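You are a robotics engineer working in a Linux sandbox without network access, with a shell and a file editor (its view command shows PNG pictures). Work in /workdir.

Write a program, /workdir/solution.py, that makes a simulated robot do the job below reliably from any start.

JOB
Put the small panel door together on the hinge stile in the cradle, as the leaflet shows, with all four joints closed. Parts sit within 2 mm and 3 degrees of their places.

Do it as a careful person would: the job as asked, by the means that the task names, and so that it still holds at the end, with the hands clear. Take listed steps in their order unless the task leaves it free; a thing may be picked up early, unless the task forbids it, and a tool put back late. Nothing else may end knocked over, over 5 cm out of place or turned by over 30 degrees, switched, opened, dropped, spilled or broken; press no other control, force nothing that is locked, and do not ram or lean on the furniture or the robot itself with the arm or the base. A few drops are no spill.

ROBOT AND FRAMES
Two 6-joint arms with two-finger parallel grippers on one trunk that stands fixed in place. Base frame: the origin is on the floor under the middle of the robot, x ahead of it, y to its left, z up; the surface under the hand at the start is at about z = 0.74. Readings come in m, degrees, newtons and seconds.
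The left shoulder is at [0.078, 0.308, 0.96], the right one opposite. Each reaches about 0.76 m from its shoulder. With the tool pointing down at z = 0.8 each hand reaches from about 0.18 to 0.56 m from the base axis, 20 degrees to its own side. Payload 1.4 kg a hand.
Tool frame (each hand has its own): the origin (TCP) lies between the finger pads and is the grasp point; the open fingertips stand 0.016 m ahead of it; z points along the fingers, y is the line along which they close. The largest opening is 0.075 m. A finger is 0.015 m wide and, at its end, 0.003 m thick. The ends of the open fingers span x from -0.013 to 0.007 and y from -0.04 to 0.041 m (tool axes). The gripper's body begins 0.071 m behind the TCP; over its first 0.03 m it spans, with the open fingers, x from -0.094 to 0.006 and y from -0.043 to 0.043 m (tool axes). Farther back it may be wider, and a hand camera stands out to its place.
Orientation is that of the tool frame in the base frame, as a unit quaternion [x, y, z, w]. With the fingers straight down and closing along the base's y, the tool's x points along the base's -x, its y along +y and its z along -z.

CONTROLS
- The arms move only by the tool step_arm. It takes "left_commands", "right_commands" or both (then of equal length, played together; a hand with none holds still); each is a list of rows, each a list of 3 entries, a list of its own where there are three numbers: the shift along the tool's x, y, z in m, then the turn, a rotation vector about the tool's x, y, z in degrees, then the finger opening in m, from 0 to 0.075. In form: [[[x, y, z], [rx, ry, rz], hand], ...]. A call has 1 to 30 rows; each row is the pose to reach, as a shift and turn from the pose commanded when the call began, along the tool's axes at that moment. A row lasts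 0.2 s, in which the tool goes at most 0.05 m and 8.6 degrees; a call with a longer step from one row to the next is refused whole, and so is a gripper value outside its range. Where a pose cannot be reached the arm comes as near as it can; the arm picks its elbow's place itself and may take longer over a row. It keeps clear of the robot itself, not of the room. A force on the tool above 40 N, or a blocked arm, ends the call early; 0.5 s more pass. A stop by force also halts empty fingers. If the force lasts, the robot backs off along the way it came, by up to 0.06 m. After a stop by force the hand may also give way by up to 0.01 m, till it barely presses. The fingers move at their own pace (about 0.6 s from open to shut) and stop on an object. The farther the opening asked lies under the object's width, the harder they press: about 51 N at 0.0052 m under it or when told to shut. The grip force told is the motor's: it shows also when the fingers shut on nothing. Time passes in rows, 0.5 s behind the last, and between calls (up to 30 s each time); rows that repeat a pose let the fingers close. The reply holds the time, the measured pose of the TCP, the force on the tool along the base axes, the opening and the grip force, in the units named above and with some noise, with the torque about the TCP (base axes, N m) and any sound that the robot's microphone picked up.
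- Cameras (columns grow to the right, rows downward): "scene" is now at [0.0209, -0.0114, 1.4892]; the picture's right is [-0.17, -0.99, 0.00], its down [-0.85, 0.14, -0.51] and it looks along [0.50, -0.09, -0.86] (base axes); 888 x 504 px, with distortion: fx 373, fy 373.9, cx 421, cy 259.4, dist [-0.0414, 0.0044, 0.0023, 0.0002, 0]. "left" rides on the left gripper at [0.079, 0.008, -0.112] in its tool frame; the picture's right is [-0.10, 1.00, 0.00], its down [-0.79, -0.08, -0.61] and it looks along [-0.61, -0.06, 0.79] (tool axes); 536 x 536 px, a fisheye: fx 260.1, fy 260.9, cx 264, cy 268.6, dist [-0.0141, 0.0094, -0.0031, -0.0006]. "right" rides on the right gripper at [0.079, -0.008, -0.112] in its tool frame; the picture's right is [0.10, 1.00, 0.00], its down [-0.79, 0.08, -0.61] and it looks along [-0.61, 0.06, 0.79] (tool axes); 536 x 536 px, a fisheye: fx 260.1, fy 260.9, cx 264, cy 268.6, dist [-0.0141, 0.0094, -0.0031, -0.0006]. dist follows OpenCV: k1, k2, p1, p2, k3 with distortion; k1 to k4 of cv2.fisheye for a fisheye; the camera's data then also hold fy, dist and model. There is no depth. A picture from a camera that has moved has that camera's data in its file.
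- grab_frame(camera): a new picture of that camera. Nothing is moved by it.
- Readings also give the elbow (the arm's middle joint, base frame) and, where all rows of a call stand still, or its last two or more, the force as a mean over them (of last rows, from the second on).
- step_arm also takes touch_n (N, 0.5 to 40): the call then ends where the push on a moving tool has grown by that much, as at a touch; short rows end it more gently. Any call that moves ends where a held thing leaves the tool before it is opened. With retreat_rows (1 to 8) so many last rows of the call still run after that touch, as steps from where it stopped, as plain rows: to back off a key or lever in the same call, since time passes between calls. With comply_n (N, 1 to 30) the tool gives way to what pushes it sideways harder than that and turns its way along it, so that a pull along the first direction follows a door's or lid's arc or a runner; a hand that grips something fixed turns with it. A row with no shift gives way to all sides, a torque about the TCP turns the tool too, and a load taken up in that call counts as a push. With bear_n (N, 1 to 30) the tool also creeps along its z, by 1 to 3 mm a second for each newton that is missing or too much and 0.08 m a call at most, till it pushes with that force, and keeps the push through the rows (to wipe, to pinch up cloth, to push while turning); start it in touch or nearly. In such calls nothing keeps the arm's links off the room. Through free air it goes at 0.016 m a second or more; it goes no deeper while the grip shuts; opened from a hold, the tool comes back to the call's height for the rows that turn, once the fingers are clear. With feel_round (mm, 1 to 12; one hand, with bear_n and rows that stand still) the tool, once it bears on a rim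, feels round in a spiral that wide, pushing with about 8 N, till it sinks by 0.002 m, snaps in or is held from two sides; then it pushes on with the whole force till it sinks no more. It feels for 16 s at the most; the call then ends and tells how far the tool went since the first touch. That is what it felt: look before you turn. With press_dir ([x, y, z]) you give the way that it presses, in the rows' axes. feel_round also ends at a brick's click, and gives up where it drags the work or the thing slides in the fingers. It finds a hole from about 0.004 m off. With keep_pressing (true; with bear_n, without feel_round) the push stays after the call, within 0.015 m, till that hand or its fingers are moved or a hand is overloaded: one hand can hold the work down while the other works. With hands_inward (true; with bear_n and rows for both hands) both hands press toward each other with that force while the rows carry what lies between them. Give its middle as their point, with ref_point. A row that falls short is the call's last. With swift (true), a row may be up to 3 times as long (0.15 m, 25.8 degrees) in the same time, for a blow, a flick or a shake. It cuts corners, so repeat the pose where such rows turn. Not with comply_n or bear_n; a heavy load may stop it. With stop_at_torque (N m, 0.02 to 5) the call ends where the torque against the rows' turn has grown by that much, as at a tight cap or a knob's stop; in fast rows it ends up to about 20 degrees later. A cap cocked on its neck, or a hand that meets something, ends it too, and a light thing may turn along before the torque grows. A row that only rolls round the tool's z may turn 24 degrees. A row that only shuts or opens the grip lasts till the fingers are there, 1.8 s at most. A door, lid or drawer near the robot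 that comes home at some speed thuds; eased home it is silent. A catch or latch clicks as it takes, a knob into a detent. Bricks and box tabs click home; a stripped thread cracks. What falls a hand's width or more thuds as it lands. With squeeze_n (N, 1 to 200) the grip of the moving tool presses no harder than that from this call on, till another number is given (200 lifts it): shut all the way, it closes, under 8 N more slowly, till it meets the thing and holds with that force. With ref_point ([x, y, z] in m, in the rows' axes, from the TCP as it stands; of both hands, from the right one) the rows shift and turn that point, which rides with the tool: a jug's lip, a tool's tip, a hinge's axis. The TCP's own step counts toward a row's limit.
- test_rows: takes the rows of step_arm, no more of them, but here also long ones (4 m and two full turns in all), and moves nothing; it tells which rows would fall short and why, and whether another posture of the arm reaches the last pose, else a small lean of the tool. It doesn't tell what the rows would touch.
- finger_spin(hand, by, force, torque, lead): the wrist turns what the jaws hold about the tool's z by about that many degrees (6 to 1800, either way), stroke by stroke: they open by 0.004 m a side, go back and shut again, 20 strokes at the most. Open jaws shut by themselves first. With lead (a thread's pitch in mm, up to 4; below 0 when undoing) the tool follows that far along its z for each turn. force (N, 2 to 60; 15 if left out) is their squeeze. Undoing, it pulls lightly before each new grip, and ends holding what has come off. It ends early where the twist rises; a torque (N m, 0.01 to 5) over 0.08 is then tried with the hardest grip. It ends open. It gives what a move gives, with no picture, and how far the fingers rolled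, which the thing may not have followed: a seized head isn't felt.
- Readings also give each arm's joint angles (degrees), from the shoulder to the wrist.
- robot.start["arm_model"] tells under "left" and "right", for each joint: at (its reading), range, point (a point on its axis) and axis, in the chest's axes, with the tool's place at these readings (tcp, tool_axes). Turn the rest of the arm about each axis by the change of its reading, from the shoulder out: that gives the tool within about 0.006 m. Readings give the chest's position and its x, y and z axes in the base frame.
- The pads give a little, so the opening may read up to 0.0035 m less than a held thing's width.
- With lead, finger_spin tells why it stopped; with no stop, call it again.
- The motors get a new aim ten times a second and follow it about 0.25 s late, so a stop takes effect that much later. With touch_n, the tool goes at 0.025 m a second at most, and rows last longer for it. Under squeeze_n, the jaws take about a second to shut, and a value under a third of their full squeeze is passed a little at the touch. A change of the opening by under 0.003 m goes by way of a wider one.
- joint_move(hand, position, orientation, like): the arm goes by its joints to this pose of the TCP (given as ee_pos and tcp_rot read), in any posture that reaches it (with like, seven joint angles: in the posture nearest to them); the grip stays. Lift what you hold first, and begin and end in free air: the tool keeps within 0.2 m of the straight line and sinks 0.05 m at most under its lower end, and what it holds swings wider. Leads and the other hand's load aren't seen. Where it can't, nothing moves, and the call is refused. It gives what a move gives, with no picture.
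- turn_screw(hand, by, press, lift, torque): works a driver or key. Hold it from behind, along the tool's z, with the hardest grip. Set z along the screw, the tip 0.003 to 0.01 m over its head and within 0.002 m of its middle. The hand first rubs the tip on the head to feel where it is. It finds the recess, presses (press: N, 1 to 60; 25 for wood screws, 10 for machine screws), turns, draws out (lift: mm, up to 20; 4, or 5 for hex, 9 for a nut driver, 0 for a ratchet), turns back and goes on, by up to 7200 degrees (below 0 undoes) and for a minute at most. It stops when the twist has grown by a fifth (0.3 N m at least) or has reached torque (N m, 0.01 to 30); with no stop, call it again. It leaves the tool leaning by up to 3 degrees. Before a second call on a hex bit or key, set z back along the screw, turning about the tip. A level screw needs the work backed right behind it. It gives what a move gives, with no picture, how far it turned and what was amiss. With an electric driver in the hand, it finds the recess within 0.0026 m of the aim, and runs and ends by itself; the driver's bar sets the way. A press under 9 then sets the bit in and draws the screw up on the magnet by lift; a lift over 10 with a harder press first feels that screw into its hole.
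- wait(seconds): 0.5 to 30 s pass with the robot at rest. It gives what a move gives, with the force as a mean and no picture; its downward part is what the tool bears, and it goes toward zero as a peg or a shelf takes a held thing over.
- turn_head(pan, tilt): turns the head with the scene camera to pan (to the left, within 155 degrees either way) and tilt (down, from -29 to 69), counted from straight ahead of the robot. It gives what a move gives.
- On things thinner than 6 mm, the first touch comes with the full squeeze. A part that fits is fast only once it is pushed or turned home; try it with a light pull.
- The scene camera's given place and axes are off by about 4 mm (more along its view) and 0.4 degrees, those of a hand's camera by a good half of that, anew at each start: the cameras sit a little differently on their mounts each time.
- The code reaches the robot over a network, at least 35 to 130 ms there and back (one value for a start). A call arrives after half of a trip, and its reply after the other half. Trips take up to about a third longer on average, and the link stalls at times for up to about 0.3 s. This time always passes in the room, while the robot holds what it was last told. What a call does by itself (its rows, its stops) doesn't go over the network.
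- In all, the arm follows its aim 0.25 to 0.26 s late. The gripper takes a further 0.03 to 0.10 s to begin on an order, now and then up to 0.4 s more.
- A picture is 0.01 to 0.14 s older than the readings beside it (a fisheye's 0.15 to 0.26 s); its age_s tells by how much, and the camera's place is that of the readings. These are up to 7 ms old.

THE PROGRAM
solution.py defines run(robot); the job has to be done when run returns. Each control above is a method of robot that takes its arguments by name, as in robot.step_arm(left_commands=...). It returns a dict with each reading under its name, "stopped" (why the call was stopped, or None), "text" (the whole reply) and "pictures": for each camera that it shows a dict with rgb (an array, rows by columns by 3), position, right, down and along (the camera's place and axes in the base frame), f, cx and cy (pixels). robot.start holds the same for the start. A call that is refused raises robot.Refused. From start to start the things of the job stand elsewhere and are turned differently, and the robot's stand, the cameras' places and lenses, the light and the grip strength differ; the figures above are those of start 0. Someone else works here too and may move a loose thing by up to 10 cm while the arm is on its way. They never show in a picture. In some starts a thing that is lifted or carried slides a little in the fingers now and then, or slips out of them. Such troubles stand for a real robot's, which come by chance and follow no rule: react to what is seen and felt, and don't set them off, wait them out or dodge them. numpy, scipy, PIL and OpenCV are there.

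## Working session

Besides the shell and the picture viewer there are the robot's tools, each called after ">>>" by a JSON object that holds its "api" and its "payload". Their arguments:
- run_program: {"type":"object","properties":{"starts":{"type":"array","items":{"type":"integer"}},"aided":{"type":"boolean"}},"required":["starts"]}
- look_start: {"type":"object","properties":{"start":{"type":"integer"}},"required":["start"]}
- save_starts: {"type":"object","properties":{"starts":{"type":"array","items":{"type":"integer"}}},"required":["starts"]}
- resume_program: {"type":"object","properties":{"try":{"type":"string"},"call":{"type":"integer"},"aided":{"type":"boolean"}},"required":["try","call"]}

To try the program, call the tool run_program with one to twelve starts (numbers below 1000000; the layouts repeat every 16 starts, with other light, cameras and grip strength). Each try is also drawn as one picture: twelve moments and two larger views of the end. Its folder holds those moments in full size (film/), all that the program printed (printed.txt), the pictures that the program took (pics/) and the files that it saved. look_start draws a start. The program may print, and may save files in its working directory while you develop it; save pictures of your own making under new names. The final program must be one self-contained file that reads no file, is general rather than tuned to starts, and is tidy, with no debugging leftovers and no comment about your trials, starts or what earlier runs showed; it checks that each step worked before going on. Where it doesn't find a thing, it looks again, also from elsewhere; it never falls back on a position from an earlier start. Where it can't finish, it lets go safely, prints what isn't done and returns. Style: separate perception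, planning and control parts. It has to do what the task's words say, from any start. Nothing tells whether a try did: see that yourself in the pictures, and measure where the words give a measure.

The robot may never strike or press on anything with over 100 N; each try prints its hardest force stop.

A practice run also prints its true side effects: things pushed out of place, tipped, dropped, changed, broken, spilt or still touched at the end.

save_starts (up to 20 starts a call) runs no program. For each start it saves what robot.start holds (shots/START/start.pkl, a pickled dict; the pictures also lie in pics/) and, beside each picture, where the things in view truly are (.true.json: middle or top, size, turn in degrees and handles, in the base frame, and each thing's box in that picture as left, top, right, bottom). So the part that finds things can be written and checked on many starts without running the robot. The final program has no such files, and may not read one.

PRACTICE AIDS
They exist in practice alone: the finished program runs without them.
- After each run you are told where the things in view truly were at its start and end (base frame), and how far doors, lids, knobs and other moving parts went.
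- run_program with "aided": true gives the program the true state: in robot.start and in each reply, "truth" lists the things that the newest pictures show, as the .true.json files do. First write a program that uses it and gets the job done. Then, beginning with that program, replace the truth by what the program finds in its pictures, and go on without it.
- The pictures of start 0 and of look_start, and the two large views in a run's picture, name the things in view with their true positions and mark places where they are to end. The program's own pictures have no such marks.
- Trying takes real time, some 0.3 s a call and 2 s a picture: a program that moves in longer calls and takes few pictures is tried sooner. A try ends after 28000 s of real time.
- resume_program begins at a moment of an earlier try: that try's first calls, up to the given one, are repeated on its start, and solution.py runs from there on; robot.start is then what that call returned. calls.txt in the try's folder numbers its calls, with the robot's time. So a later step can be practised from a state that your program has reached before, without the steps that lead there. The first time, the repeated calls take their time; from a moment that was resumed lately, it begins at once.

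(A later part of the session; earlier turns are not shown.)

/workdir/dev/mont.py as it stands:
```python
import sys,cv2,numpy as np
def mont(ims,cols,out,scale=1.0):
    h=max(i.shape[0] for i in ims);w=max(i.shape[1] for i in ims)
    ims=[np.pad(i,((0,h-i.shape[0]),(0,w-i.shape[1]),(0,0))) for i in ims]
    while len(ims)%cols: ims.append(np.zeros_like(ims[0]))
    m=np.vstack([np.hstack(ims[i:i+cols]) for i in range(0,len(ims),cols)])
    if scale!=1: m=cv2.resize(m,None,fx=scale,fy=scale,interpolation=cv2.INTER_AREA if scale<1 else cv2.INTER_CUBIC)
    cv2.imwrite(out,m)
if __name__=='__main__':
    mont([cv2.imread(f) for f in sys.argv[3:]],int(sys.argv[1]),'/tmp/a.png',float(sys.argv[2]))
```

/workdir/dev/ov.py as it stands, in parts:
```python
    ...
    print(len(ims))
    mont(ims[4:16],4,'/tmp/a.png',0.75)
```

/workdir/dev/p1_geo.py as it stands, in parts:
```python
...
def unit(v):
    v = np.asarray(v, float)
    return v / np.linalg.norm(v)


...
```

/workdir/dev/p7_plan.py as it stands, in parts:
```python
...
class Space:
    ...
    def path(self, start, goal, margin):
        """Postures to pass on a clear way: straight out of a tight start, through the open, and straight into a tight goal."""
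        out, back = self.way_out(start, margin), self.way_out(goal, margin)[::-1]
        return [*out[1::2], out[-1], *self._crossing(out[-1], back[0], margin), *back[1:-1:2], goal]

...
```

```bash
cd /workdir/dev; cat p9_job.py; cat d_show.py d_log.py dv.py n.sh v.py ed.py
```

```text
# ======================================================================================================
# The job
# ======================================================================================================

class Job:
    """Decides what to do next from what is seen, until the door is together."""

    HEAD_POSES = [(0, 56), (25, 52), (-25, 52), (0, 66), (0, 42)]
    ROUNDS, SETBACKS = 40, 14
    CLOSED = 1.3 * MM

    def __init__(self, robot):
        self.robot, self.arms = robot, {side: Arm(robot, side) for side in SIDES}
        self.sight = Sight(robot, self.arms)
        self.hands, self.head, self.retries = Hands(self.arms, self.sight), None, 0
        globals()['JOB'] = self  #D

    def survey(self):
        """Finds all things, from the head if it can, else with the hands' cameras."""
        sight, free = self.sight, [arm for arm in self.arms.values() if not arm.load]
        for arm in free:
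            self.hands.park(arm)
        for head in self.HEAD_POSES:
            if head != self.head:
                self.robot.turn_head(pan=head[0], tilt=head[1])
                self.head = head
            sight.take_stock([sight.overview()])
            if not sight.missing():
                return
        if sight.named('cradle') and len(free) == 2:
            for spot in itertools.product((0.62, 0.4), (0, 0.25, -0.25), [TABLE_Z]):
                area = spot + np.array(list(itertools.product((-0.1, 0.1), (-0.1, 0.1), [0])))
                with contextlib.suppress(Trouble):
                    sight.take_stock(self.hands.peek(free, area, lambda eyes: 4 * directions(eyes - spot)[:, 2], (0.25, 0.35), room=0.08).views)
                if not sight.missing():
                    return
        raise Trouble(f'cannot find the {" and the ".join(sight.missing())}')

    def calibrate(self, arm):
        """Looks at the cradle from three sides to learn how the arm differs from its readings."""
        cradle, s = self.sight.named('cradle'), SIDES[arm.side]
        for direction in ([-1, 0.5 * s, 2.5], [-0.3, 1.2 * s, 1], [-1, -0.1 * s, 0.6]):
            self.hands.peek([arm], cradle.corners, lambda eyes: 4 * directions(eyes - cradle.T[:3, 3]) @ unit(direction), (0.2, 0.33))

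    def inspect(self, name):
        """Looks closely at a loose part until its stance and, for a rail, its grooved side are clear."""
        sight, part, arms = self.sight, self.sight.named(name), self.arms.values()
        if part.doubtful:
            middle, views = part.T[:3, 3], [sight.scene]
            for side in (1, -1):
                slant = unit(UP + 0.8 * side * unit(np.cross(UP, part.T[:3, part.shape.bounds[1].argmax()]) + 1e-3 * EX))
                views = self.hands.peek(arms, part.corners, lambda eyes: 4 * directions(eyes - middle) @ slant, (0.17, 0.26), room=0.03).views + views
            part = sight.discover(name, views, (middle, 0.12))
            if part is None:
                sight.bodies.remove(sight.named(name))
                raise Trouble(f'the {name} was lost from sight')
            part.doubtful = False
        if part.shape is RAIL and not part.grooved:
            for face in (1, -1):
                normal, middle = face * part.T[:3, 0], apply(part.T, 0.0235 * face * EX)
                if normal[2] > -0.5:
                    targets = apply(part.T, [(0.0235 * face, 0, z) for z in np.linspace(-0.05, 0.05, 9)])
                    self.hands.peek(arms, targets, lambda eyes: 0.9 * (eyes - middle) @ normal / ((eyes - middle) ** 2).sum(1), (0.11, 0.2), [part])
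            g = true_groove(self, part)
            note('marks', g, (np.array(part.marks).reshape(-1, 4) * 100).round().astype(int).tolist())
            if g < 0:
                part.T = part.T @ pose(rot(UP * np.pi))
            part.grooved = True

    def next_task(self):
        """The parts that may go in next and their seats; none when all are in the door."""
        cradle, task = self.sight.named('cradle').T, ([], [])
        for shape, ends in ((STILE, (0,)), (PANEL, (0,)), (RAIL, (-1, 1))):
            loose, seats = [body for body in self.sight.bodies + self.sight.loads() if body.shape is shape], []
            entered = {}
            for seat in (Seat.in_door(shape, cradle, end) for end in ends):
                part = next((part for part in loose if part in self.sight.bodies and seat.holds(part.T, seat.top - 8 * MM)), None)
                if part:
                    loose.remove(part)
                    entered[part] = seat
                else:
                    seats.append(seat)
            proud = [part for part, seat in entered.items() if shape is not STILE and not seat.holds(part.T)]
            if proud and not self.sight.loads():
                return proud[:1], [entered[proud[0]].rest_of_way(proud[0].T)]
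            if seats:
                task = loose, seats
            if shape is not RAIL and entered:
                break
        return task

    def calibrations(self):
        for arm in self.arms.values():
            arm.calibration.correct()
        return {side: arm.calibration for side, arm in self.arms.items()}

    def planner(self, part, seats):
        holder = next(((arm.side, Grip(inv(arm.load.T), arm.girth, 0)) for arm in self.arms.values() if arm.load), None)
        return Planner(self.calibrations(), self.sight.bench, self.sight.besides(part), part, seats, holder)

    def close_joints(self):
        """Measures how high each end of the plain stile stands over its place, and presses it home where it is proud."""
        stile, cradle = self.sight.named('stile'), self.sight.named('cradle')
        seat, middle = Seat.in_door(STILE, cradle.T), apply(cradle.T, 0.06 * UP)
        targets, front = apply(cradle.T, list(itertools.product((-0.14, 0.14), [-0.01], (-0.02, 0.15)))), unit(0.35 * UP - cradle.T[:3, 1])
        for force in (8, 12, 16, 20, 0):
            stile.cov = spread([1.5, 1.5, 3], 1.2)
            fit = self.hands.peek(self.arms.values(), targets, lambda eyes: 5 * directions(eyes - middle) @ front, (0.18, 0.26), [stile])
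            heights = seat.offsets(stile.T)[:, 2]
            note('JOINTS', heights / MM, fit.support(stile), tru(self.hands, stile))  #D
            if not self.sight.confirms(stile, fit):
                stile.doubtful = True
                raise Trouble('the stile is not seen on top of the door')
            if heights.max() < self.CLOSED:
                return
            if force:
                spot = apply(stile.T @ inv(seat.nearest(stile.T)) @ seat.home, [0.09 * (2 * heights.argmax() - 1), 0, 0.0225])
                self.hands.press(*pressing(self.calibrations(), self.sight.bench, self.sight.bodies, spot), force)
        raise Trouble(f'a joint is still open by {heights.max() / MM:.1f} mm')

    def put_down(self, part):
        steps = self.planner(part, []).put_down()
        if not steps:
            raise Trouble(f'there is no place to put the {part.name} down')
        self.hands.follow(part, steps)

    def advance(self):
        """Brings one part to its place, or a step nearer to it. Returns whether the door is together."""
        self.survey()
        for arm in reversed(self.arms.values()):
            if len(arm.calibration.postures) < 2 and not self.sight.loads():
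                self.calibrate(arm)
        parts, seats = self.next_task()
        if not parts:
            self.close_joints()
            return True
        held = next(iter(self.sight.loads()), None)
        if held:
            self.retries += 1
            wanted = self.retries % 3 and any(part.name == held.name for part in parts)
            steps = wanted and self.planner(held, seats).plan().steps
            note('HOLDING', held.name, bool(steps))  #D
            self.hands.follow(held, steps) if steps else self.put_down(held)
            return False
        self.retries = 0
        if not seats[0].entered:
            for part in parts:
                self.inspect(part.name)
            parts = [self.sight.named(part.name) for part in parts]
            parts = [part for part in parts if not lies_under(part, self.sight.besides(part))] or parts
        plans = [(self.planner(part, seats).plan(), part) for part in parts]
        plans = [(plan, part) for plan, part in plans if plan.steps]
        if not plans:
            parts[0].doubtful = True
            raise Trouble(f'found no way to bring the {parts[0].name} to its place')
        plan, part = min(plans, key=lambda option: option[0].merit)
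        note('PLAN', part.name, say(plan, part, self.sight.named('cradle').T))  #D
        self.hands.follow(part, plan.steps)
        checkpoint(self, f'done{_calls()}')  #D
        return False

    def recover(self):
        """Gets the hands clear after a step went wrong."""
        for arm in self.arms.values():
            arm.synchronise()
            with contextlib.suppress(Trouble):
                self.hands.withdraw(arm)
                if arm.load:
                    self.hands.check_load(arm)

    def attempt(self):
        """Works on until the door is together or too much has gone wrong. Returns whether it is together."""
        setbacks = 0
        for _ in range(self.ROUNDS):
            try:
                if self.advance():
                    return True
            except (Trouble, self.robot.Refused) as trouble:
                note('TROUBLE', trouble)  #D
                print(f'Setback: {trouble}.')
                self.recover()
                setbacks += 1
                if setbacks > 4: return False  #D
                if setbacks > self.SETBACKS:
                    break
        return False

    def retire(self):
        """Leaves whatever is still in a hand on the bench, and takes the hands away."""
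        for load in self.sight.loads():
            try:
                self.put_down(load)
            except (Trouble, self.robot.Refused):
                self.recover()
        for arm in self.arms.values():
            with contextlib.suppress(Trouble, self.robot.Refused):
                if arm.load:
                    self.hands.set_down_here(arm)
                self.hands.park(arm)

    def left_undone(self):
        if not self.sight.named('cradle'):
            return 'the cradle was not found, so nothing is fitted'
        seats = [Seat.in_door(shape, self.sight.named('cradle').T, end) for shape, end in ((RAIL, -1), (RAIL, 1), (PANEL, 0), (STILE, 0))]
        loose = [name for name in ('rail 1', 'rail 2', 'panel', 'stile')
                 if not (part := self.sight.named(name)) or not any(seat.holds(part.T) for seat in seats)]
        return f'not in place: {", ".join(loose)}' if loose else 'the joints were not seen to be closed'

    def work(self):
        for arm in self.arms.values():
            arm.synchronise()
            with contextlib.suppress(Trouble, self.robot.Refused):
                arm.play([PARKED])
        done = self.attempt()
        self.retire()
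        print('The door is together and its joints are closed.' if done else f'The door is not finished; {self.left_undone()}.')


def run(robot):
    Job(robot).work()
def show(view,bodies,S=2,crop=None,others=(),pad=25):
    im=view.lens['rgb'][...,::-1].copy()
    im[view.free<.5]=(im[view.free<.5]*.6+[60,0,40]).astype(np.uint8)
    im=cv2.resize(im,None,fx=S,fy=S,interpolation=cv2.INTER_CUBIC);allp=[]
    for b in bodies:
        e=Edges(view,b,[*bodies,*others],spacing=3)
        if not len(e): continue
        e.measure(3);_,gap,w=e.residuals(.8);allp.append(e.pixels)
        for u,ww in zip(e.pixels,w):
            cv2.circle(im,tuple(np.round(((u+.5)*S-.5)*16).astype(int)),16,(255,255,0) if ww>.15 else (255,0,255),-1,cv2.LINE_AA,4)
    if crop is True and allp:
        a=np.vstack(allp);lo=np.maximum(a.min(0)-pad,0).astype(int);hi=(a.max(0)+pad).astype(int);crop=(*lo,*hi)
    if crop and crop is not True: im=im[int(crop[1]*S):int(crop[3]*S),int(crop[0]*S):int(crop[2]*S)]
    return im
def fitto(im,w,h):
    s=min(w/im.shape[1],h/im.shape[0]);return cv2.resize(im,None,fx=s,fy=s,interpolation=cv2.INTER_AREA if s<1 else cv2.INTER_CUBIC)

_NOTES=[];_SNAP=[0]
def note(*a):
    line=f'[{_calls()}] '+' '.join(str(x) for x in a)
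    if _OUT:
        with open(_OUT+'/notes.txt','a') as f: f.write(line+'\n')
    else: print(line)
_calls=lambda:0
_OUT=None
def snap(fit):
    for v in fit.views:
        _SNAP[0]+=1
        cv2.imwrite(f'{_OUT or "/tmp"}/fit{_calls():03d}_{_SNAP[0]%10}.jpg',show(v,fit.bodies,2,others=[b for b in fit.all if b not in fit.bodies]))
import pickle as _pk
def checkpoint(job,label):
    job=JOB
    names={id(v):k for k,v in globals().items() if isinstance(v,(Shape,type)) and getattr(v,'__module__','')!='builtins' and k[0]!='_' and k[0].isupper() and k!='Rotation'}
    class P(_pk.Pickler):
        def persistent_id(s,o):
            if o is job.robot: return 'robot'
            if isinstance(o,(Fit,)): return 'None'
            return names.get(id(o))
    with open(f'{_OUT}/state_{label}.pkl','wb') as f: P(f).dump(job)
    note('CHECKPOINT',label)
def restore(robot,tag,label):
    import glob
    class U(_pk.Unpickler):
        def persistent_load(s,k): return robot if k=='robot' else None if k=='None' else globals()[k]
    job=U(open(sorted(glob.glob(f'/workdir/runs/{tag}*'))[-1]+f'/state_{label}.pkl','rb')).load();globals()['JOB']=job
    return job
def truths(job):
    out=[]
    for n,k,r in JOB.robot.log[::-1][:60]:
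        if 'truth' in r and n in ('grab_frame','start'): out+=r['truth'] if isinstance(r['truth'],list) else r['truth']['things']
    return out
def tru(job,b):
    """true centre of body b relative to the hinge stile, cradle axes, mm"""
    T=truths(job);name={'r':'door rail','p':'plywood panel','s':'plain stile'}[b.name[0]];C=job.sight.named('cradle').T
    h=[t for t in T if t['name']=='hinge stile']
    if h: job._h=np.array([*h[0]['centre'][:2],.797])
    if not hasattr(job,'_h'): return ''
    for t in T:
        d=(t['centre']-job._h)@C[:3,:3];mine=apply(inv(C),b.T[:3,3])
        if t['name']==name and np.linalg.norm(d-mine)<.04: return f"est-true {(mine-d)*1e3} tilt {t['tilt']}"
    return 'no truth'
def true_groove(job,b):
    T=[t for t in truths(job) if t['name']=='door rail' and np.linalg.norm(t['centre']-b.T[:3,3])<.022]
    if not T: return 0
    T.sort(key=lambda t:np.linalg.norm(t['centre']-b.T[:3,3]))
    y=T[0]['yaw']*DEG;return np.round(np.cos(y)*b.T[0,0]+np.sin(y)*b.T[1,0])
def say(p,part,C):
    o=f'{p.merit:.1f} '
    for s in p.steps:
        if s[0]=='take': g=s[2];o+=f"take {s[1][0]} w{g.width*1e3:.0f}/{g.opening*1e3:.0f} at{(g.T[:3,3]*1e3).round().astype(int)} tilt{np.degrees(np.arccos(-(part.T@g.T)[2,2])):.0f}; "
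        elif s[0]=='fit' and len(s[2].goals)==1: o+=f'lay {s[3][:2,3]}'
        elif s[0]=='fit': o+=f"fit {s[1][0]} x{apply(inv(C),s[3][:3,3])[0]:.1f} z{(10*(inv(C)@s[3]@g.T)[:3,2]).round().astype(int)} short {s[4]*1e3:.0f}"
        
        elif s[0]=='hand_over': g=s[3];o+=f"HAND {s[2][:3,3]} to w{g.width*1e3:.0f} at{(g.T[:3,3]*1e3).round().astype(int)}; "
        else: o+=s[0]+' '+s[1][0]+f' by {difference(s[2][-1]@inv(s[2][0])@part.T,part.T)[[0,1,5]]/[MM,MM,DEG]} tilt {np.degrees(np.arccos(-s[2][0][2,2])):.0f} w{s[3]}'
    return o

def dump_faces(sight,fit):
    if not _OUT: return
    for b in fit.bodies:
        if b.shape is not RAIL or fit.support(b)[0]<.4: continue
        g=(b.grooved or b not in sight.bodies) or true_groove(JOB,b)
        for v in fit.views:
            for s in (1,-1):
                P=apply(b.T,[[(s*22.6*MM,y,z) for y in np.linspace(-12,12,49)*MM] for z in np.linspace(-52,52,36)*MM]);px=v.project(P)
                seen=(v.unhidden(P.reshape(-1,3),fit.all).reshape(P.shape[:2])&(sample(v.free,px)>.99))[:,8:-8].all(1)
                if seen.sum()>5:
                    with open(_OUT+'/faces.pkl','ab') as f: _pk.dump(dict(call=_calls(),label=int(g)*s,held=b not in sight.bodies,rgb=sample(v.lens['rgb'].astype(np.float32),px),seen=seen,px=px,eye=apply(inv(b.T),v.T[:3,3]),up=b.T[2,:3],s=s),f)

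import pickle as _pickle, traceback as _tb, time as _time
np.set_printoptions(precision=1,suppress=True,linewidth=170)
class _Logged:
    def __init__(s,r):
        s._r=r;s.start=r.start;s.Refused=r.Refused;s.log=[('start',{},r.start)]
    def __getattr__(s,n):
        f=getattr(s._r,n)
        def g(**k):
            try: r=f(**k)
            except s.Refused as e:
                s.log.append((n,k,{'refused':str(e)}));note('REFUSED',n,str(e)[:200]);raise
            s.log.append((n,k,r))
            if r.get('stopped'): note('STOP',str(r['stopped'])[:150])
            return r
        return g
_run=run
def run(robot):
    global _calls,_OUT
    r=_Logged(robot);t=_time.process_time();_OUT=getattr(robot,'out','.') if type(robot).__name__=='Replay' else '.';_calls=lambda:len(r.log)-1
    try: _run(r)
    except Exception as e: print('CRASH',repr(e)[:200],[(f.name,f.lineno) for f in _tb.extract_tb(e.__traceback__)][-5:])
    finally:
        if _OUT=='.': _pickle.dump(r.log,open('log.pkl','wb'))
        print('calls',len(r.log)-1,'cpu',round(_time.process_time()-t))
import glob,os,pickle,sys,json,time
_d=os.path.dirname(os.path.abspath(__file__))
for _f in sorted(glob.glob(_d+'/p[0-9]*_*.py')): exec(compile(open(_f).read(),_f,'exec'))
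from mont import mont
np.set_printoptions(precision=2,suppress=True,linewidth=170)
exec(open(_d+'/d_show.py').read())
def frames(run,cam=None):
    L=pickle.load(open(glob.glob(f'{_d}/../runs/{run}*/log.pkl')[0],'rb'));last=None;out=[]
    for n,kw,r in L:
        if 'left_ee_pos' in r: last=r
        for c,p in r.get('pictures',{}).items():
            if cam in (None,c): out.append((c,p,last,kw))
    return out
def mkview(c,p,last):
    v=View(p);v.side=None if c=='scene' else c
    if v.side:
        v.q=joints(c,v.read@inv(camera_mount(c)))
        v.cover([v.image_of(apply(inv(camera_mount(c)),wire(h))) for h in hand_outline(last[c+'_grip_width'])],3)
    return v
def armcov(v,deg=2.):
    J=jacobian(v.side,v.q,v.T[:3,3]);return J@np.diag((np.array([.5,.5,.5,1,1,1])*deg*DEG)**2)@J.T+spread(2,.3)
def localize(v,bodies,cov,others=()):
    T0=v.T.copy();best=None
    for T in search(v,cov,[v],bodies,others):
        v.T=T;f=Fit([v],bodies,others).loosen(v,cov,T0).solve();s=f.support()
        if best is None or s[0]*s[1]>best[0]: best=(s[0]*s[1],v.T,s,f)
    v.T=best[1];return best[2]
def dims(fits,shape,fixed,names=None):
    """joint solve of plane offsets of a shape"""
    planes=sorted({(k,round(p[k]*1000,2)) for p,q,n1,n2,c in shape.lines for k in range(3) if p[k]==q[k]})
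    P=len(planes);H=np.eye(P)*1e4;g=np.zeros(P)
    for f in fits:
        n=6*len(f.nodes);A=np.zeros((n+P,n+P));b=np.zeros(n+P);A[:n,:n]=np.linalg.inv(f.cov)-f.seen
        for e in f.edges:
            pts,gap,w=e.residuals(1.2);sl=e.gradient(pts);J=np.zeros((len(pts),n+P))
            for node,sg in ((e.body,1),(e.view,-1)):
                if node in f.nodes: J[:,f._columns(node)]=sg*np.hstack([sl,np.cross(pts-node.T[:3,3],sl)])
            if e.body.shape is shape:
                loc=sl@e.body.T[:3,:3]
                for j,(k,c) in enumerate(planes):
                    m=(np.abs(e.local[:,k]*1000-c)<1e-3)&(shape.along[e.index,k]==0);J[m,n+j]=loc[m,k]
            A+=(J.T*w)@J/.36;b+=(J.T*w)@gap/.36
        K=A[n:,:n]@np.linalg.inv(A[:n,:n]);H+=A[n:,n:]-K@A[:n,n:];g+=b[n:]-K@b[:n]
    for j,p in enumerate(planes):
        if p in fixed: H[j,j]+=1e12
    C=np.linalg.inv(H);d=C@g
    print('  '.join(f"{'xyz'[k]}{c:g}:{c+x*1e3:.2f}({s*1e3:.2f})" for (k,c),x,s in zip(planes,d,np.sqrt(np.diag(C)))))
def Y(yaw,p): return pose(rot(UP*yaw*DEG),p)
def truth(i):
    T={}
    for c in ['scene','left','right']:
        for t in json.load(open(f'{_d}/../shots/{i}/pics/000_{c}.true.json'))['things']: T[(t['name'],tuple(t['centre']))]=t
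    B={};rails=[]
    for t in T.values():
        n,c=t['name'],np.array(t['centre'])
        if n=='hinge stile': B['cradle']=Body('cradle',CRADLE,Y(t['yaw'],[*c[:2],.797]))
        elif n=='door rail': rails.append(t)
        else:
            k,sh={'plywood panel':('panel',PANEL),'plain stile':('stile',STILE),'rail rest':('rail rest',RAIL_REST),'panel rest':('panel rest',PANEL_REST)}[n];B[k]=Body(k,sh,Y(t['yaw'],c))
    if 'cradle' not in B: B['cradle']=Body('cradle',CRADLE,Y(-90,{3:[.55,-.01,.797],9:[.55,.04,.797]}[i]))
    return B,rails

def rundir(tag):
    return sorted(glob.glob(f'{_d}/../runs/*{tag}'))[-1]
def getlog(tag): return pickle.load(open(rundir(tag)+'/log.pkl','rb'))

class _Dummy:
    Refused=type('Refused',(Exception,),{})
def state(tag,label):
    return restore(_Dummy(),tag,label)
#!/bin/bash
# n.sh tag [pattern] [from] [to]
d=$(ls -d /workdir/runs/*$1 | tail -1)
awk -F'[][]' -v a=${3:-0} -v b=${4:-9999} '$2+0>=a && $2+0<=b' $d/notes.txt | grep -E "${2:-PLAN|TROUB|STOP|REFUS|HOLD|placed|JOINT}" | cut -c1-${W:-150}
# v.py tag call [call...] -> /tmp/a.jpg of the fit pictures
import cv2,numpy as np,glob,sys
d=sorted(glob.glob('/workdir/runs/*'+sys.argv[1]))[-1]
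a=[cv2.imread(f)[:820] for c in sys.argv[2:] for f in sorted(glob.glob(f'{d}/fit{int(c):03d}_*.jpg'))]
n=min(len(a),2 if len(a) in(2,4) else 3);a+=[a[0]*0]*(-len(a)%n)
im=np.vstack([np.hstack(a[i:i+n]) for i in range(0,len(a),n)]);s=min(1,1400/im.shape[1])
cv2.imwrite('/tmp/a.jpg',cv2.resize(im,None,fx=s,fy=s,interpolation=cv2.INTER_AREA))
def sub(f,a,b):
    s=open(f).read();assert s.count(a)==1,(f,a[:60],s.count(a));open(f,'w').write(s.replace(a,b))
def cut(f,a,b,new):
    """replace from a up to (not incl.) b; b None = to the end"""
    s=open(f).read();assert s.count(a)==1,(f,a,s.count(a));i=s.index(a);j=len(s) if b is None else s.index(b,i+1);open(f,'w').write(s[:i]+new+s[j:])
```

```bash
cd /workdir/dev; cat > /tmp/g.py <<'E'
import sys;sys.path.insert(0,'/workdir/dev')
from dv import *
D=[]
for f in sorted(glob.glob('/workdir/runs/*/faces.pkl')):
    with open(f,'rb') as h:
        while 1:
            try: d=pickle.load(h);d['run']=f.split('/')[-2];D.append(d)
            except EOFError: break
print(len(D),collections.Counter((d['label'],d['held']) for d in D))
pickle.dump(D,open('/tmp/faces.pkl','wb'))
E
python /tmp/g.py; for r in 014_start29 015_start29 015_start34 016_start48 016_start49 016_start50 016_start51 016_start52 016_start53 016_start54 016_start55; do echo $r; W=420 ./n.sh $r marks; done
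```

```text
766 Counter({(1, False): 412, (-1, False): 191, (-1, True): 120, (1, True): 39, (0, False): 4})
014_start29
[35] marks 1.0 [[0, 0, 3, 19], [0, 0, 1, 21], [0, 0, 4, 81], [0, 0, 0, 0], [0, 0, 0, 0], [0, 0, 3, 85]]
[43] marks -1.0 [[0, 0, 76, 41], [0, 0, 76, 39], [0, 0, 113, 52], [0, 0, 22, 52], [0, 0, 0, 0], [0, 0, 49, 100]]
015_start29
[34] marks 1.0 [[0, 0, 3, 46], [0, 0, 4, 35], [0, 0, 3, 23], [0, 0, 0, 0], [0, 0, 0, 0], [0, 0, 0, 0], [3, 100, 0, 0], [0, 0, 2, 100]]
[42] marks -1.0 [[0, 0, 0, 0], [0, 0, 129, 49], [0, 0, 0, 0], [0, 0, 0, 0], [0, 0, 48, 100]]
015_start34
[34] marks 1.0 [[0, 0, 4, 46], [0, 0, 3, 54], [0, 0, 3, 27], [0, 0, -2, 26], [0, 0, 0, 0], [0, 0, -1, 50], [49, 100, 0, 0], [0, 0, 2, 100]]
[41] marks -1.0 [[0, 0, 0, 0], [0, 0, 4, 5], [0, 0, 0, 0], [0, 0, 0, 0], [0, 0, 0, 0], [0, 0, 15, 73], [0, 0, 163, 100]]
016_start48
[31] marks 1.0 [[0, 0, 4, 18], [47, 100, 0, 0], [0, 0, 5, 100]]
[39] marks -1.0 [[0, 0, 0, 0], [0, 0, 0, 0], [0, 0, 29, 57], [0, 0, 32, 55], [0, 0, 34, 69], [2, 15, 0, 0], [0, 0, 93, 100]]
[63] marks 1.0 [[79, 100, 0, 0], [0, 0, 2, 13]]
[95] marks 1.0 [[126, 100, 0, 0], [0, 0, 2, 31]]
[120] marks 1.0 [[71, 100, 0, 0], [0, 0, 0, 36]]
[145] marks 1.0 [[64, 100, 0, 0], [0, 0, 2, 34]]
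016_start49
[33] marks 1.0 [[0, 0, 0, 0], [0, 0, 0, 0], [0, 0, 0, 0], [0, 0, 0, 0], [0, 0, 0, 0], [0, 0, 5, 61], [0, 0, 1, 100]]
[45] marks 1.0 [[116, 100, 0, 0], [0, 0, 5, 100]]
[63] marks 1.0 [[71, 100, 0, 0], [0, 0, -2, 100]]
[87] marks 1.0 [[89, 100, 0, 0], [0, 0, 11, 100]]
[226] marks -1.0 [[-4, 62, 0, 0], [0, 0, -17, 29]]
[282] marks 1.0 [[0, 0, 0, 0], [0, 0, 5, 100]]
[560] marks 1.0 [[0, 0, 5, 15]]
016_start50
[32] marks 1.0 [[0, 0, 4, 48], [0, 0, 4, 55], [0, 0, 4, 100], [0, 0, 0, 0], [0, 0, 0, 0], [0, 0, 1, 50]]
[39] marks -1.0 [[0, 0, 3, 20], [0, 0, 0, 13], [0, 0, 13, 63], [0, 0, 0, 0], [2, 66, 0, 0], [0, 0, 11, 80], [2, 100, 0, 0], [0, 0, 141, 100]]
[91] marks 1.0 [[86, 100, 0, 0], [0, 0, 10, 100]]
016_start51
[31] marks 1.0 [[0, 0, 2, 51], [0, 0, 2, 37], [0, 0, 2, 92], [0, 0, 0, 0], [0, 0, 0, 0], [29, 100, 0, 0], [0, 0, 5, 100]]
[44] marks 1.0 [[154, 100, 0, 0]]
016_start52
[32] marks -1.0 [[0, 0, 14, 44], [0, 0, 14, 47], [0, 0, 27, 62], [0, 0, 9, 34], [0, 0, 8, 37], [0, 0, 58, 54], [0, 0, 0, 0], [0, 0, 143, 69]]
[40] marks -1.0 [[0, 0, 0, 0], [0, 0, 0, 0], [0, 0, -8, 30], [0, 0, 0, 0], [0, 0, 0, 0], [0, 0, 16, 28], [0, 0, 0, 0], [0, 0, -12, 100]]
016_start53
[34] marks -1.0 [[0, 0, 0, 0], [0, 0, 0, 0], [0, 0, 5, 30], [0, 0, 0, 0], [0, 0, 0, 0], [0, 0, 0, 0], [0, 0, 122, 100]]
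[40] marks 1.0 [[0, 0, 2, 19], [0, 0, 1, 20], [0, 0, 4, 41], [0, 0, 3, 22], [0, 0, 0, 0], [0, 0, 5, 50], [0, 0, 3, 38], [0, 0, 4, 100], [68, 55, 0, 0], [0, 0, 10, 75]]
[127] marks -1.0 [[1, 100, 0, 0], [0, 0, 149, 100]]
016_start54
[37] marks 1.0 [[15, 21, 0, 0], [0, 0, 4, 25]]
[49] marks 1.0 [[75, 37, 0, 0], [0, 0, 4, 100]]
[80] marks 0.0 [[5, 100, 0, 0]]
016_start55
[32] marks 1.0 [[0, 0, 2, 38], [0, 0, 3, 49], [0, 0, 3, 100], [0, 0, 0, 0], [38, 25, 0, 0], [0, 0, -1, 50]]
[39] marks -1.0 [[0, 0, 5, 2], [0, 0, 2, 7], [0, 0, 25, 41], [0, 0, 48, 62], [0, 0, 45, 44], [0, 0, 37, 44], [0, 0, 0, 0], [0, 0, 0, 0], [0, 0, 60, 100]]
[58] marks 1.0 [[122, 100, 0, 0], [0, 0, -3, 100]]
```

```bash
cd /workdir/dev; cat > /tmp/g2.py <<'E'
import sys;sys.path.insert(0,'/workdir/dev')
from dv import *
D=pickle.load(open('/tmp/faces.pkl','rb'))
def span(d):
    px=d['px'];al=unit(px[-1,24]-px[0,24]);return np.abs((px[:,39]-px[:,9])@(al[::-1]*[1,-1]))[d['seen']].mean()
rows=[]
rng=np.random.default_rng(0)
for lab in (1,-1):
    S=[d for d in D if d['label']==lab and span(d)>6 and not d['held']]
    # subsample distinct
    keep=[];last=None
    for d in S:
        k=(d['run'],tuple(np.round(d['eye']/.04)))
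        if k not in [x[0] for x in keep]: keep.append((k,d))
    print(lab,len(S),len(keep))
    S=[keep[i][1] for i in rng.permutation(len(keep))[:96]]
    ims=[]
    for d in S:
        im=d['rgb'][...,::-1].copy();im[~d['seen']]*=.35
        im=cv2.resize(np.clip(im,0,255).astype(np.uint8),(56,72));im=cv2.copyMakeBorder(im,12,2,1,1,cv2.BORDER_CONSTANT)
        cv2.putText(im,f"{d['run'][-2:]}/{d['call']}",(0,9),0,.3,(255,255,255));ims.append(im)
    ims+=[ims[0]*0]*(-len(ims)%24)
    rows+=[np.hstack(ims[i:i+24]) for i in range(0,len(ims),24)]+[np.full((6,58*24,3),255,np.uint8)]
cv2.imwrite('/tmp/a.png',np.vstack(rows))
E
python /tmp/g2.py
```

```text
1 356 139
-1 141 114
```

View /tmp/a.png

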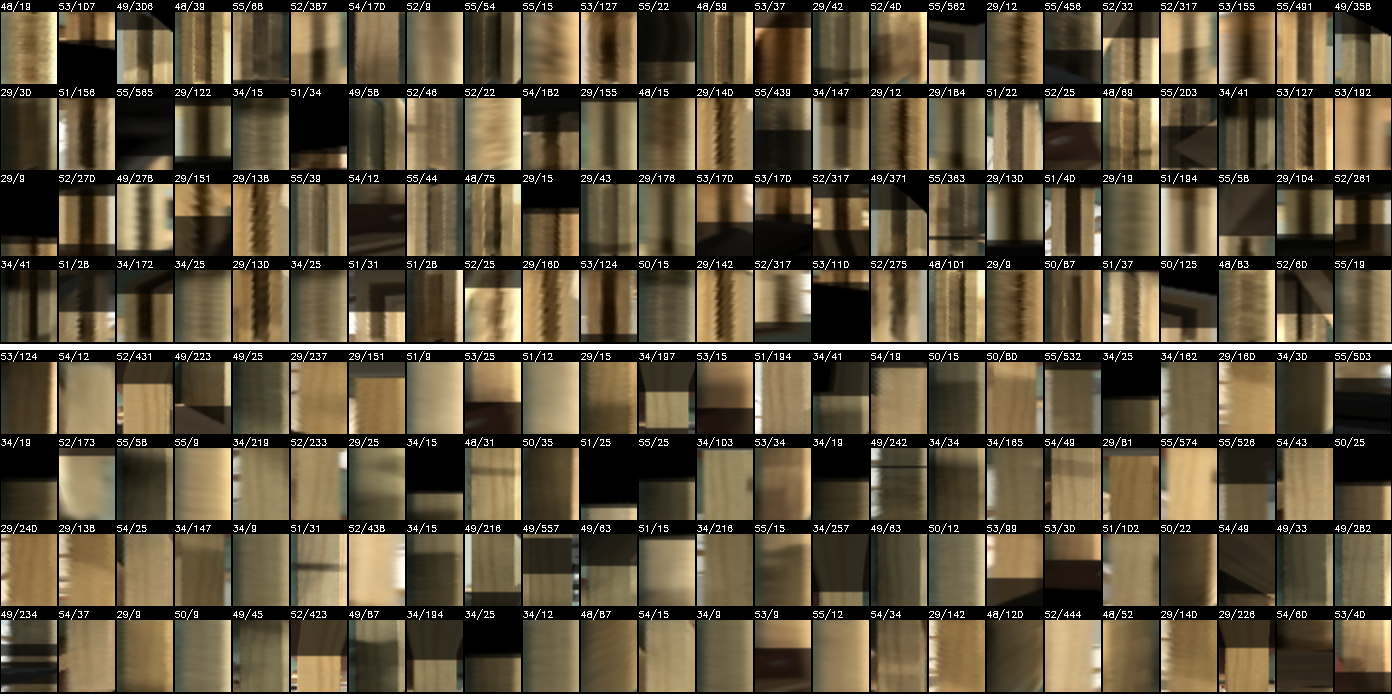

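```bash
cd /workdir/dev; cat > /tmp/g3.py <<'E'
import sys;sys.path.insert(0,'/workdir/dev')
from dv import *
D=[d for d in pickle.load(open('/tmp/faces.pkl','rb')) if d['label']]
def span(d):
    px=d['px'];al=unit(px[-1,24]-px[0,24]);return np.abs((px[:,39]-px[:,9])@(al[::-1]*[1,-1]))[d['seen']].mean()
y=np.linspace(-12,12,49)
def feat(d):
    L=np.log(d['rgb'][d['seen']].mean(-1)+5);L=L-L[:,12:37].mean(1,keepdims=True);p=np.median(L,0)
    best=[]
    for o in (-2,0,2):
        i=np.arange(11,38)+o;q=p[i];lips=np.interp(np.arange(27),[1.5,24.5],[q[:4].mean(),q[-4:].mean()])
        r=(lips-q)[6:21];best.append((r.max(),-r.min()))
    b=np.array(best)
    i=np.arange(12,37);res=p[i]-np.polyval(np.polyfit(y[i],p[i],1),y[i])
    tv=np.abs(np.diff(p[12:37])).sum()-abs(p[36]-p[12])
    return b[1,0],b[1,1],b[:,0].min(),tv
for d in D: d['span']=span(d);d['f']=feat(d);e=d['eye']-[d['s']*.0226,0,0];d['el']=np.degrees(np.arctan2(abs(e[1]),abs(e[0])))
for lo,hi in((3,6),(6,10),(10,15),(15,99)):
  for lab in(1,-1):
    F=np.array([d['f'] for d in D if d['label']==lab and lo<d['span']<=hi and d['seen'].mean()>.4 and not d['held']])
    print(lo,hi,lab,len(F),*[np.percentile(F[:,k],[0,5,20,50] if lab>0 else [50,80,95,100]) for k in range(4)])
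print('weak grooves')
for d in D:
    if d['label']==1 and d['span']>9 and d['seen'].mean()>.4 and d['f'][0]<.25: print(d['run'],d['call'],np.array(d['f']),round(d['span']),round(d['el']),(d['eye']*1e3).round(),d['held'],round(d['seen'].mean(),2))
print('strong plain')
for d in D:
    if d['label']==-1 and d['span']>9 and d['seen'].mean()>.4 and max(d['f'][:2])>.1: print(d['run'],d['call'],np.array(d['f']),round(d['span']),round(d['el']),(d['eye']*1e3).round(),d['held'],round(d['seen'].mean(),2))
E
python /tmp/g3.py
```

```text
3 6 1 19 [-0.07 -0.06  0.05  0.09] [-0.23 -0.22 -0.2   0.03] [-0.12 -0.11  0.01  0.04] [0.   0.05 0.07 0.25]
3 6 -1 22 [0.02 0.04 0.06 0.1 ] [0.01 0.02 0.05 0.06] [0.01 0.02 0.03 0.06] [0.   0.01 0.04 0.25]
6 10 1 123 [-0.04  0.14  0.46  0.85] [-0.39 -0.34 -0.3  -0.22] [-0.09  0.1   0.43  0.82] [0.17 0.32 0.76 1.7 ]
6 10 -1 64 [0.03 0.05 0.15 0.16] [0.   0.01 0.03 0.06] [0.03 0.04 0.09 0.1 ] [0.02 0.07 0.12 0.22]
10 15 1 59 [-0.06  0.45  0.86  1.02] [-0.45 -0.41 -0.35 -0.25] [-0.1   0.42  0.82  0.97] [0.21 0.7  1.72 2.05]
10 15 -1 29 [0.04 0.05 0.06 0.07] [0.02 0.04 0.06 0.07] [0.04 0.05 0.06 0.06] [0.07 0.15 0.19 0.27]
15 99 1 134 [0.03 0.34 0.45 0.58] [-0.46 -0.27 -0.13  0.02] [0.01 0.34 0.45 0.56] [0.25 0.74 0.98 1.34]
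15 99 -1 36 [0.05 0.07 0.09 0.1 ] [0.03 0.06 0.08 0.12] [0.04 0.07 0.08 0.09] [0.1  0.27 0.41 0.43]
weak grooves
015_start29 30 [0.03 0.27 0.01 0.27] 15 52 [113. 115. -78.] False 1.0
016_start52 40 [-0.06  0.28 -0.1   0.21] 14 63 [ -60.   74. -107.] False 1.0
016_start52 46 [0.24 0.07 0.22 0.48] 16 50 [ 114. -108.  -69.] False 1.0
016_start54 170 [0.08 0.03 0.06 0.26] 28 4 [154. -10. -56.] False 1.0
016_start54 173 [0.06 0.04 0.05 0.25] 32 5 [137. -10. -50.] False 1.0
016_start54 175 [0.07 0.02 0.05 0.25] 36 6 [119. -10. -49.] False 1.0
016_start54 178 [0.08 0.02 0.06 0.32] 39 6 [117. -10. -50.] True 0.69
016_start54 182 [0.08 0.02 0.07 0.35] 37 5 [125.  -9. -44.] True 0.72
016_start54 185 [0.08 0.02 0.07 0.33] 37 5 [125.  -9. -44.] True 0.72
016_start54 191 [0.08 0.02 0.07 0.35] 37 5 [125.  -9. -44.] True 0.72
016_start54 194 [0.09 0.02 0.07 0.36] 37 5 [125.  -9. -43.] True 0.72
016_start54 200 [0.09 0.02 0.07 0.35] 37 5 [125. -10. -43.] True 0.72
016_start54 203 [0.08 0.02 0.07 0.35] 37 5 [125. -10. -43.] True 0.72
016_start54 207 [0.09 0.02 0.07 0.36] 37 5 [125. -10. -43.] True 0.72
016_start54 210 [0.09 0.02 0.07 0.34] 37 5 [125. -10. -43.] True 0.72
strong plain
015_start34 194 [0.1  0.02 0.09 0.43] 80 12 [-60.  -8.  65.] False 0.44
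016_start49 63 [-0.01  0.12 -0.01  0.07] 28 21 [-144.   46.    7.] False 1.0
```

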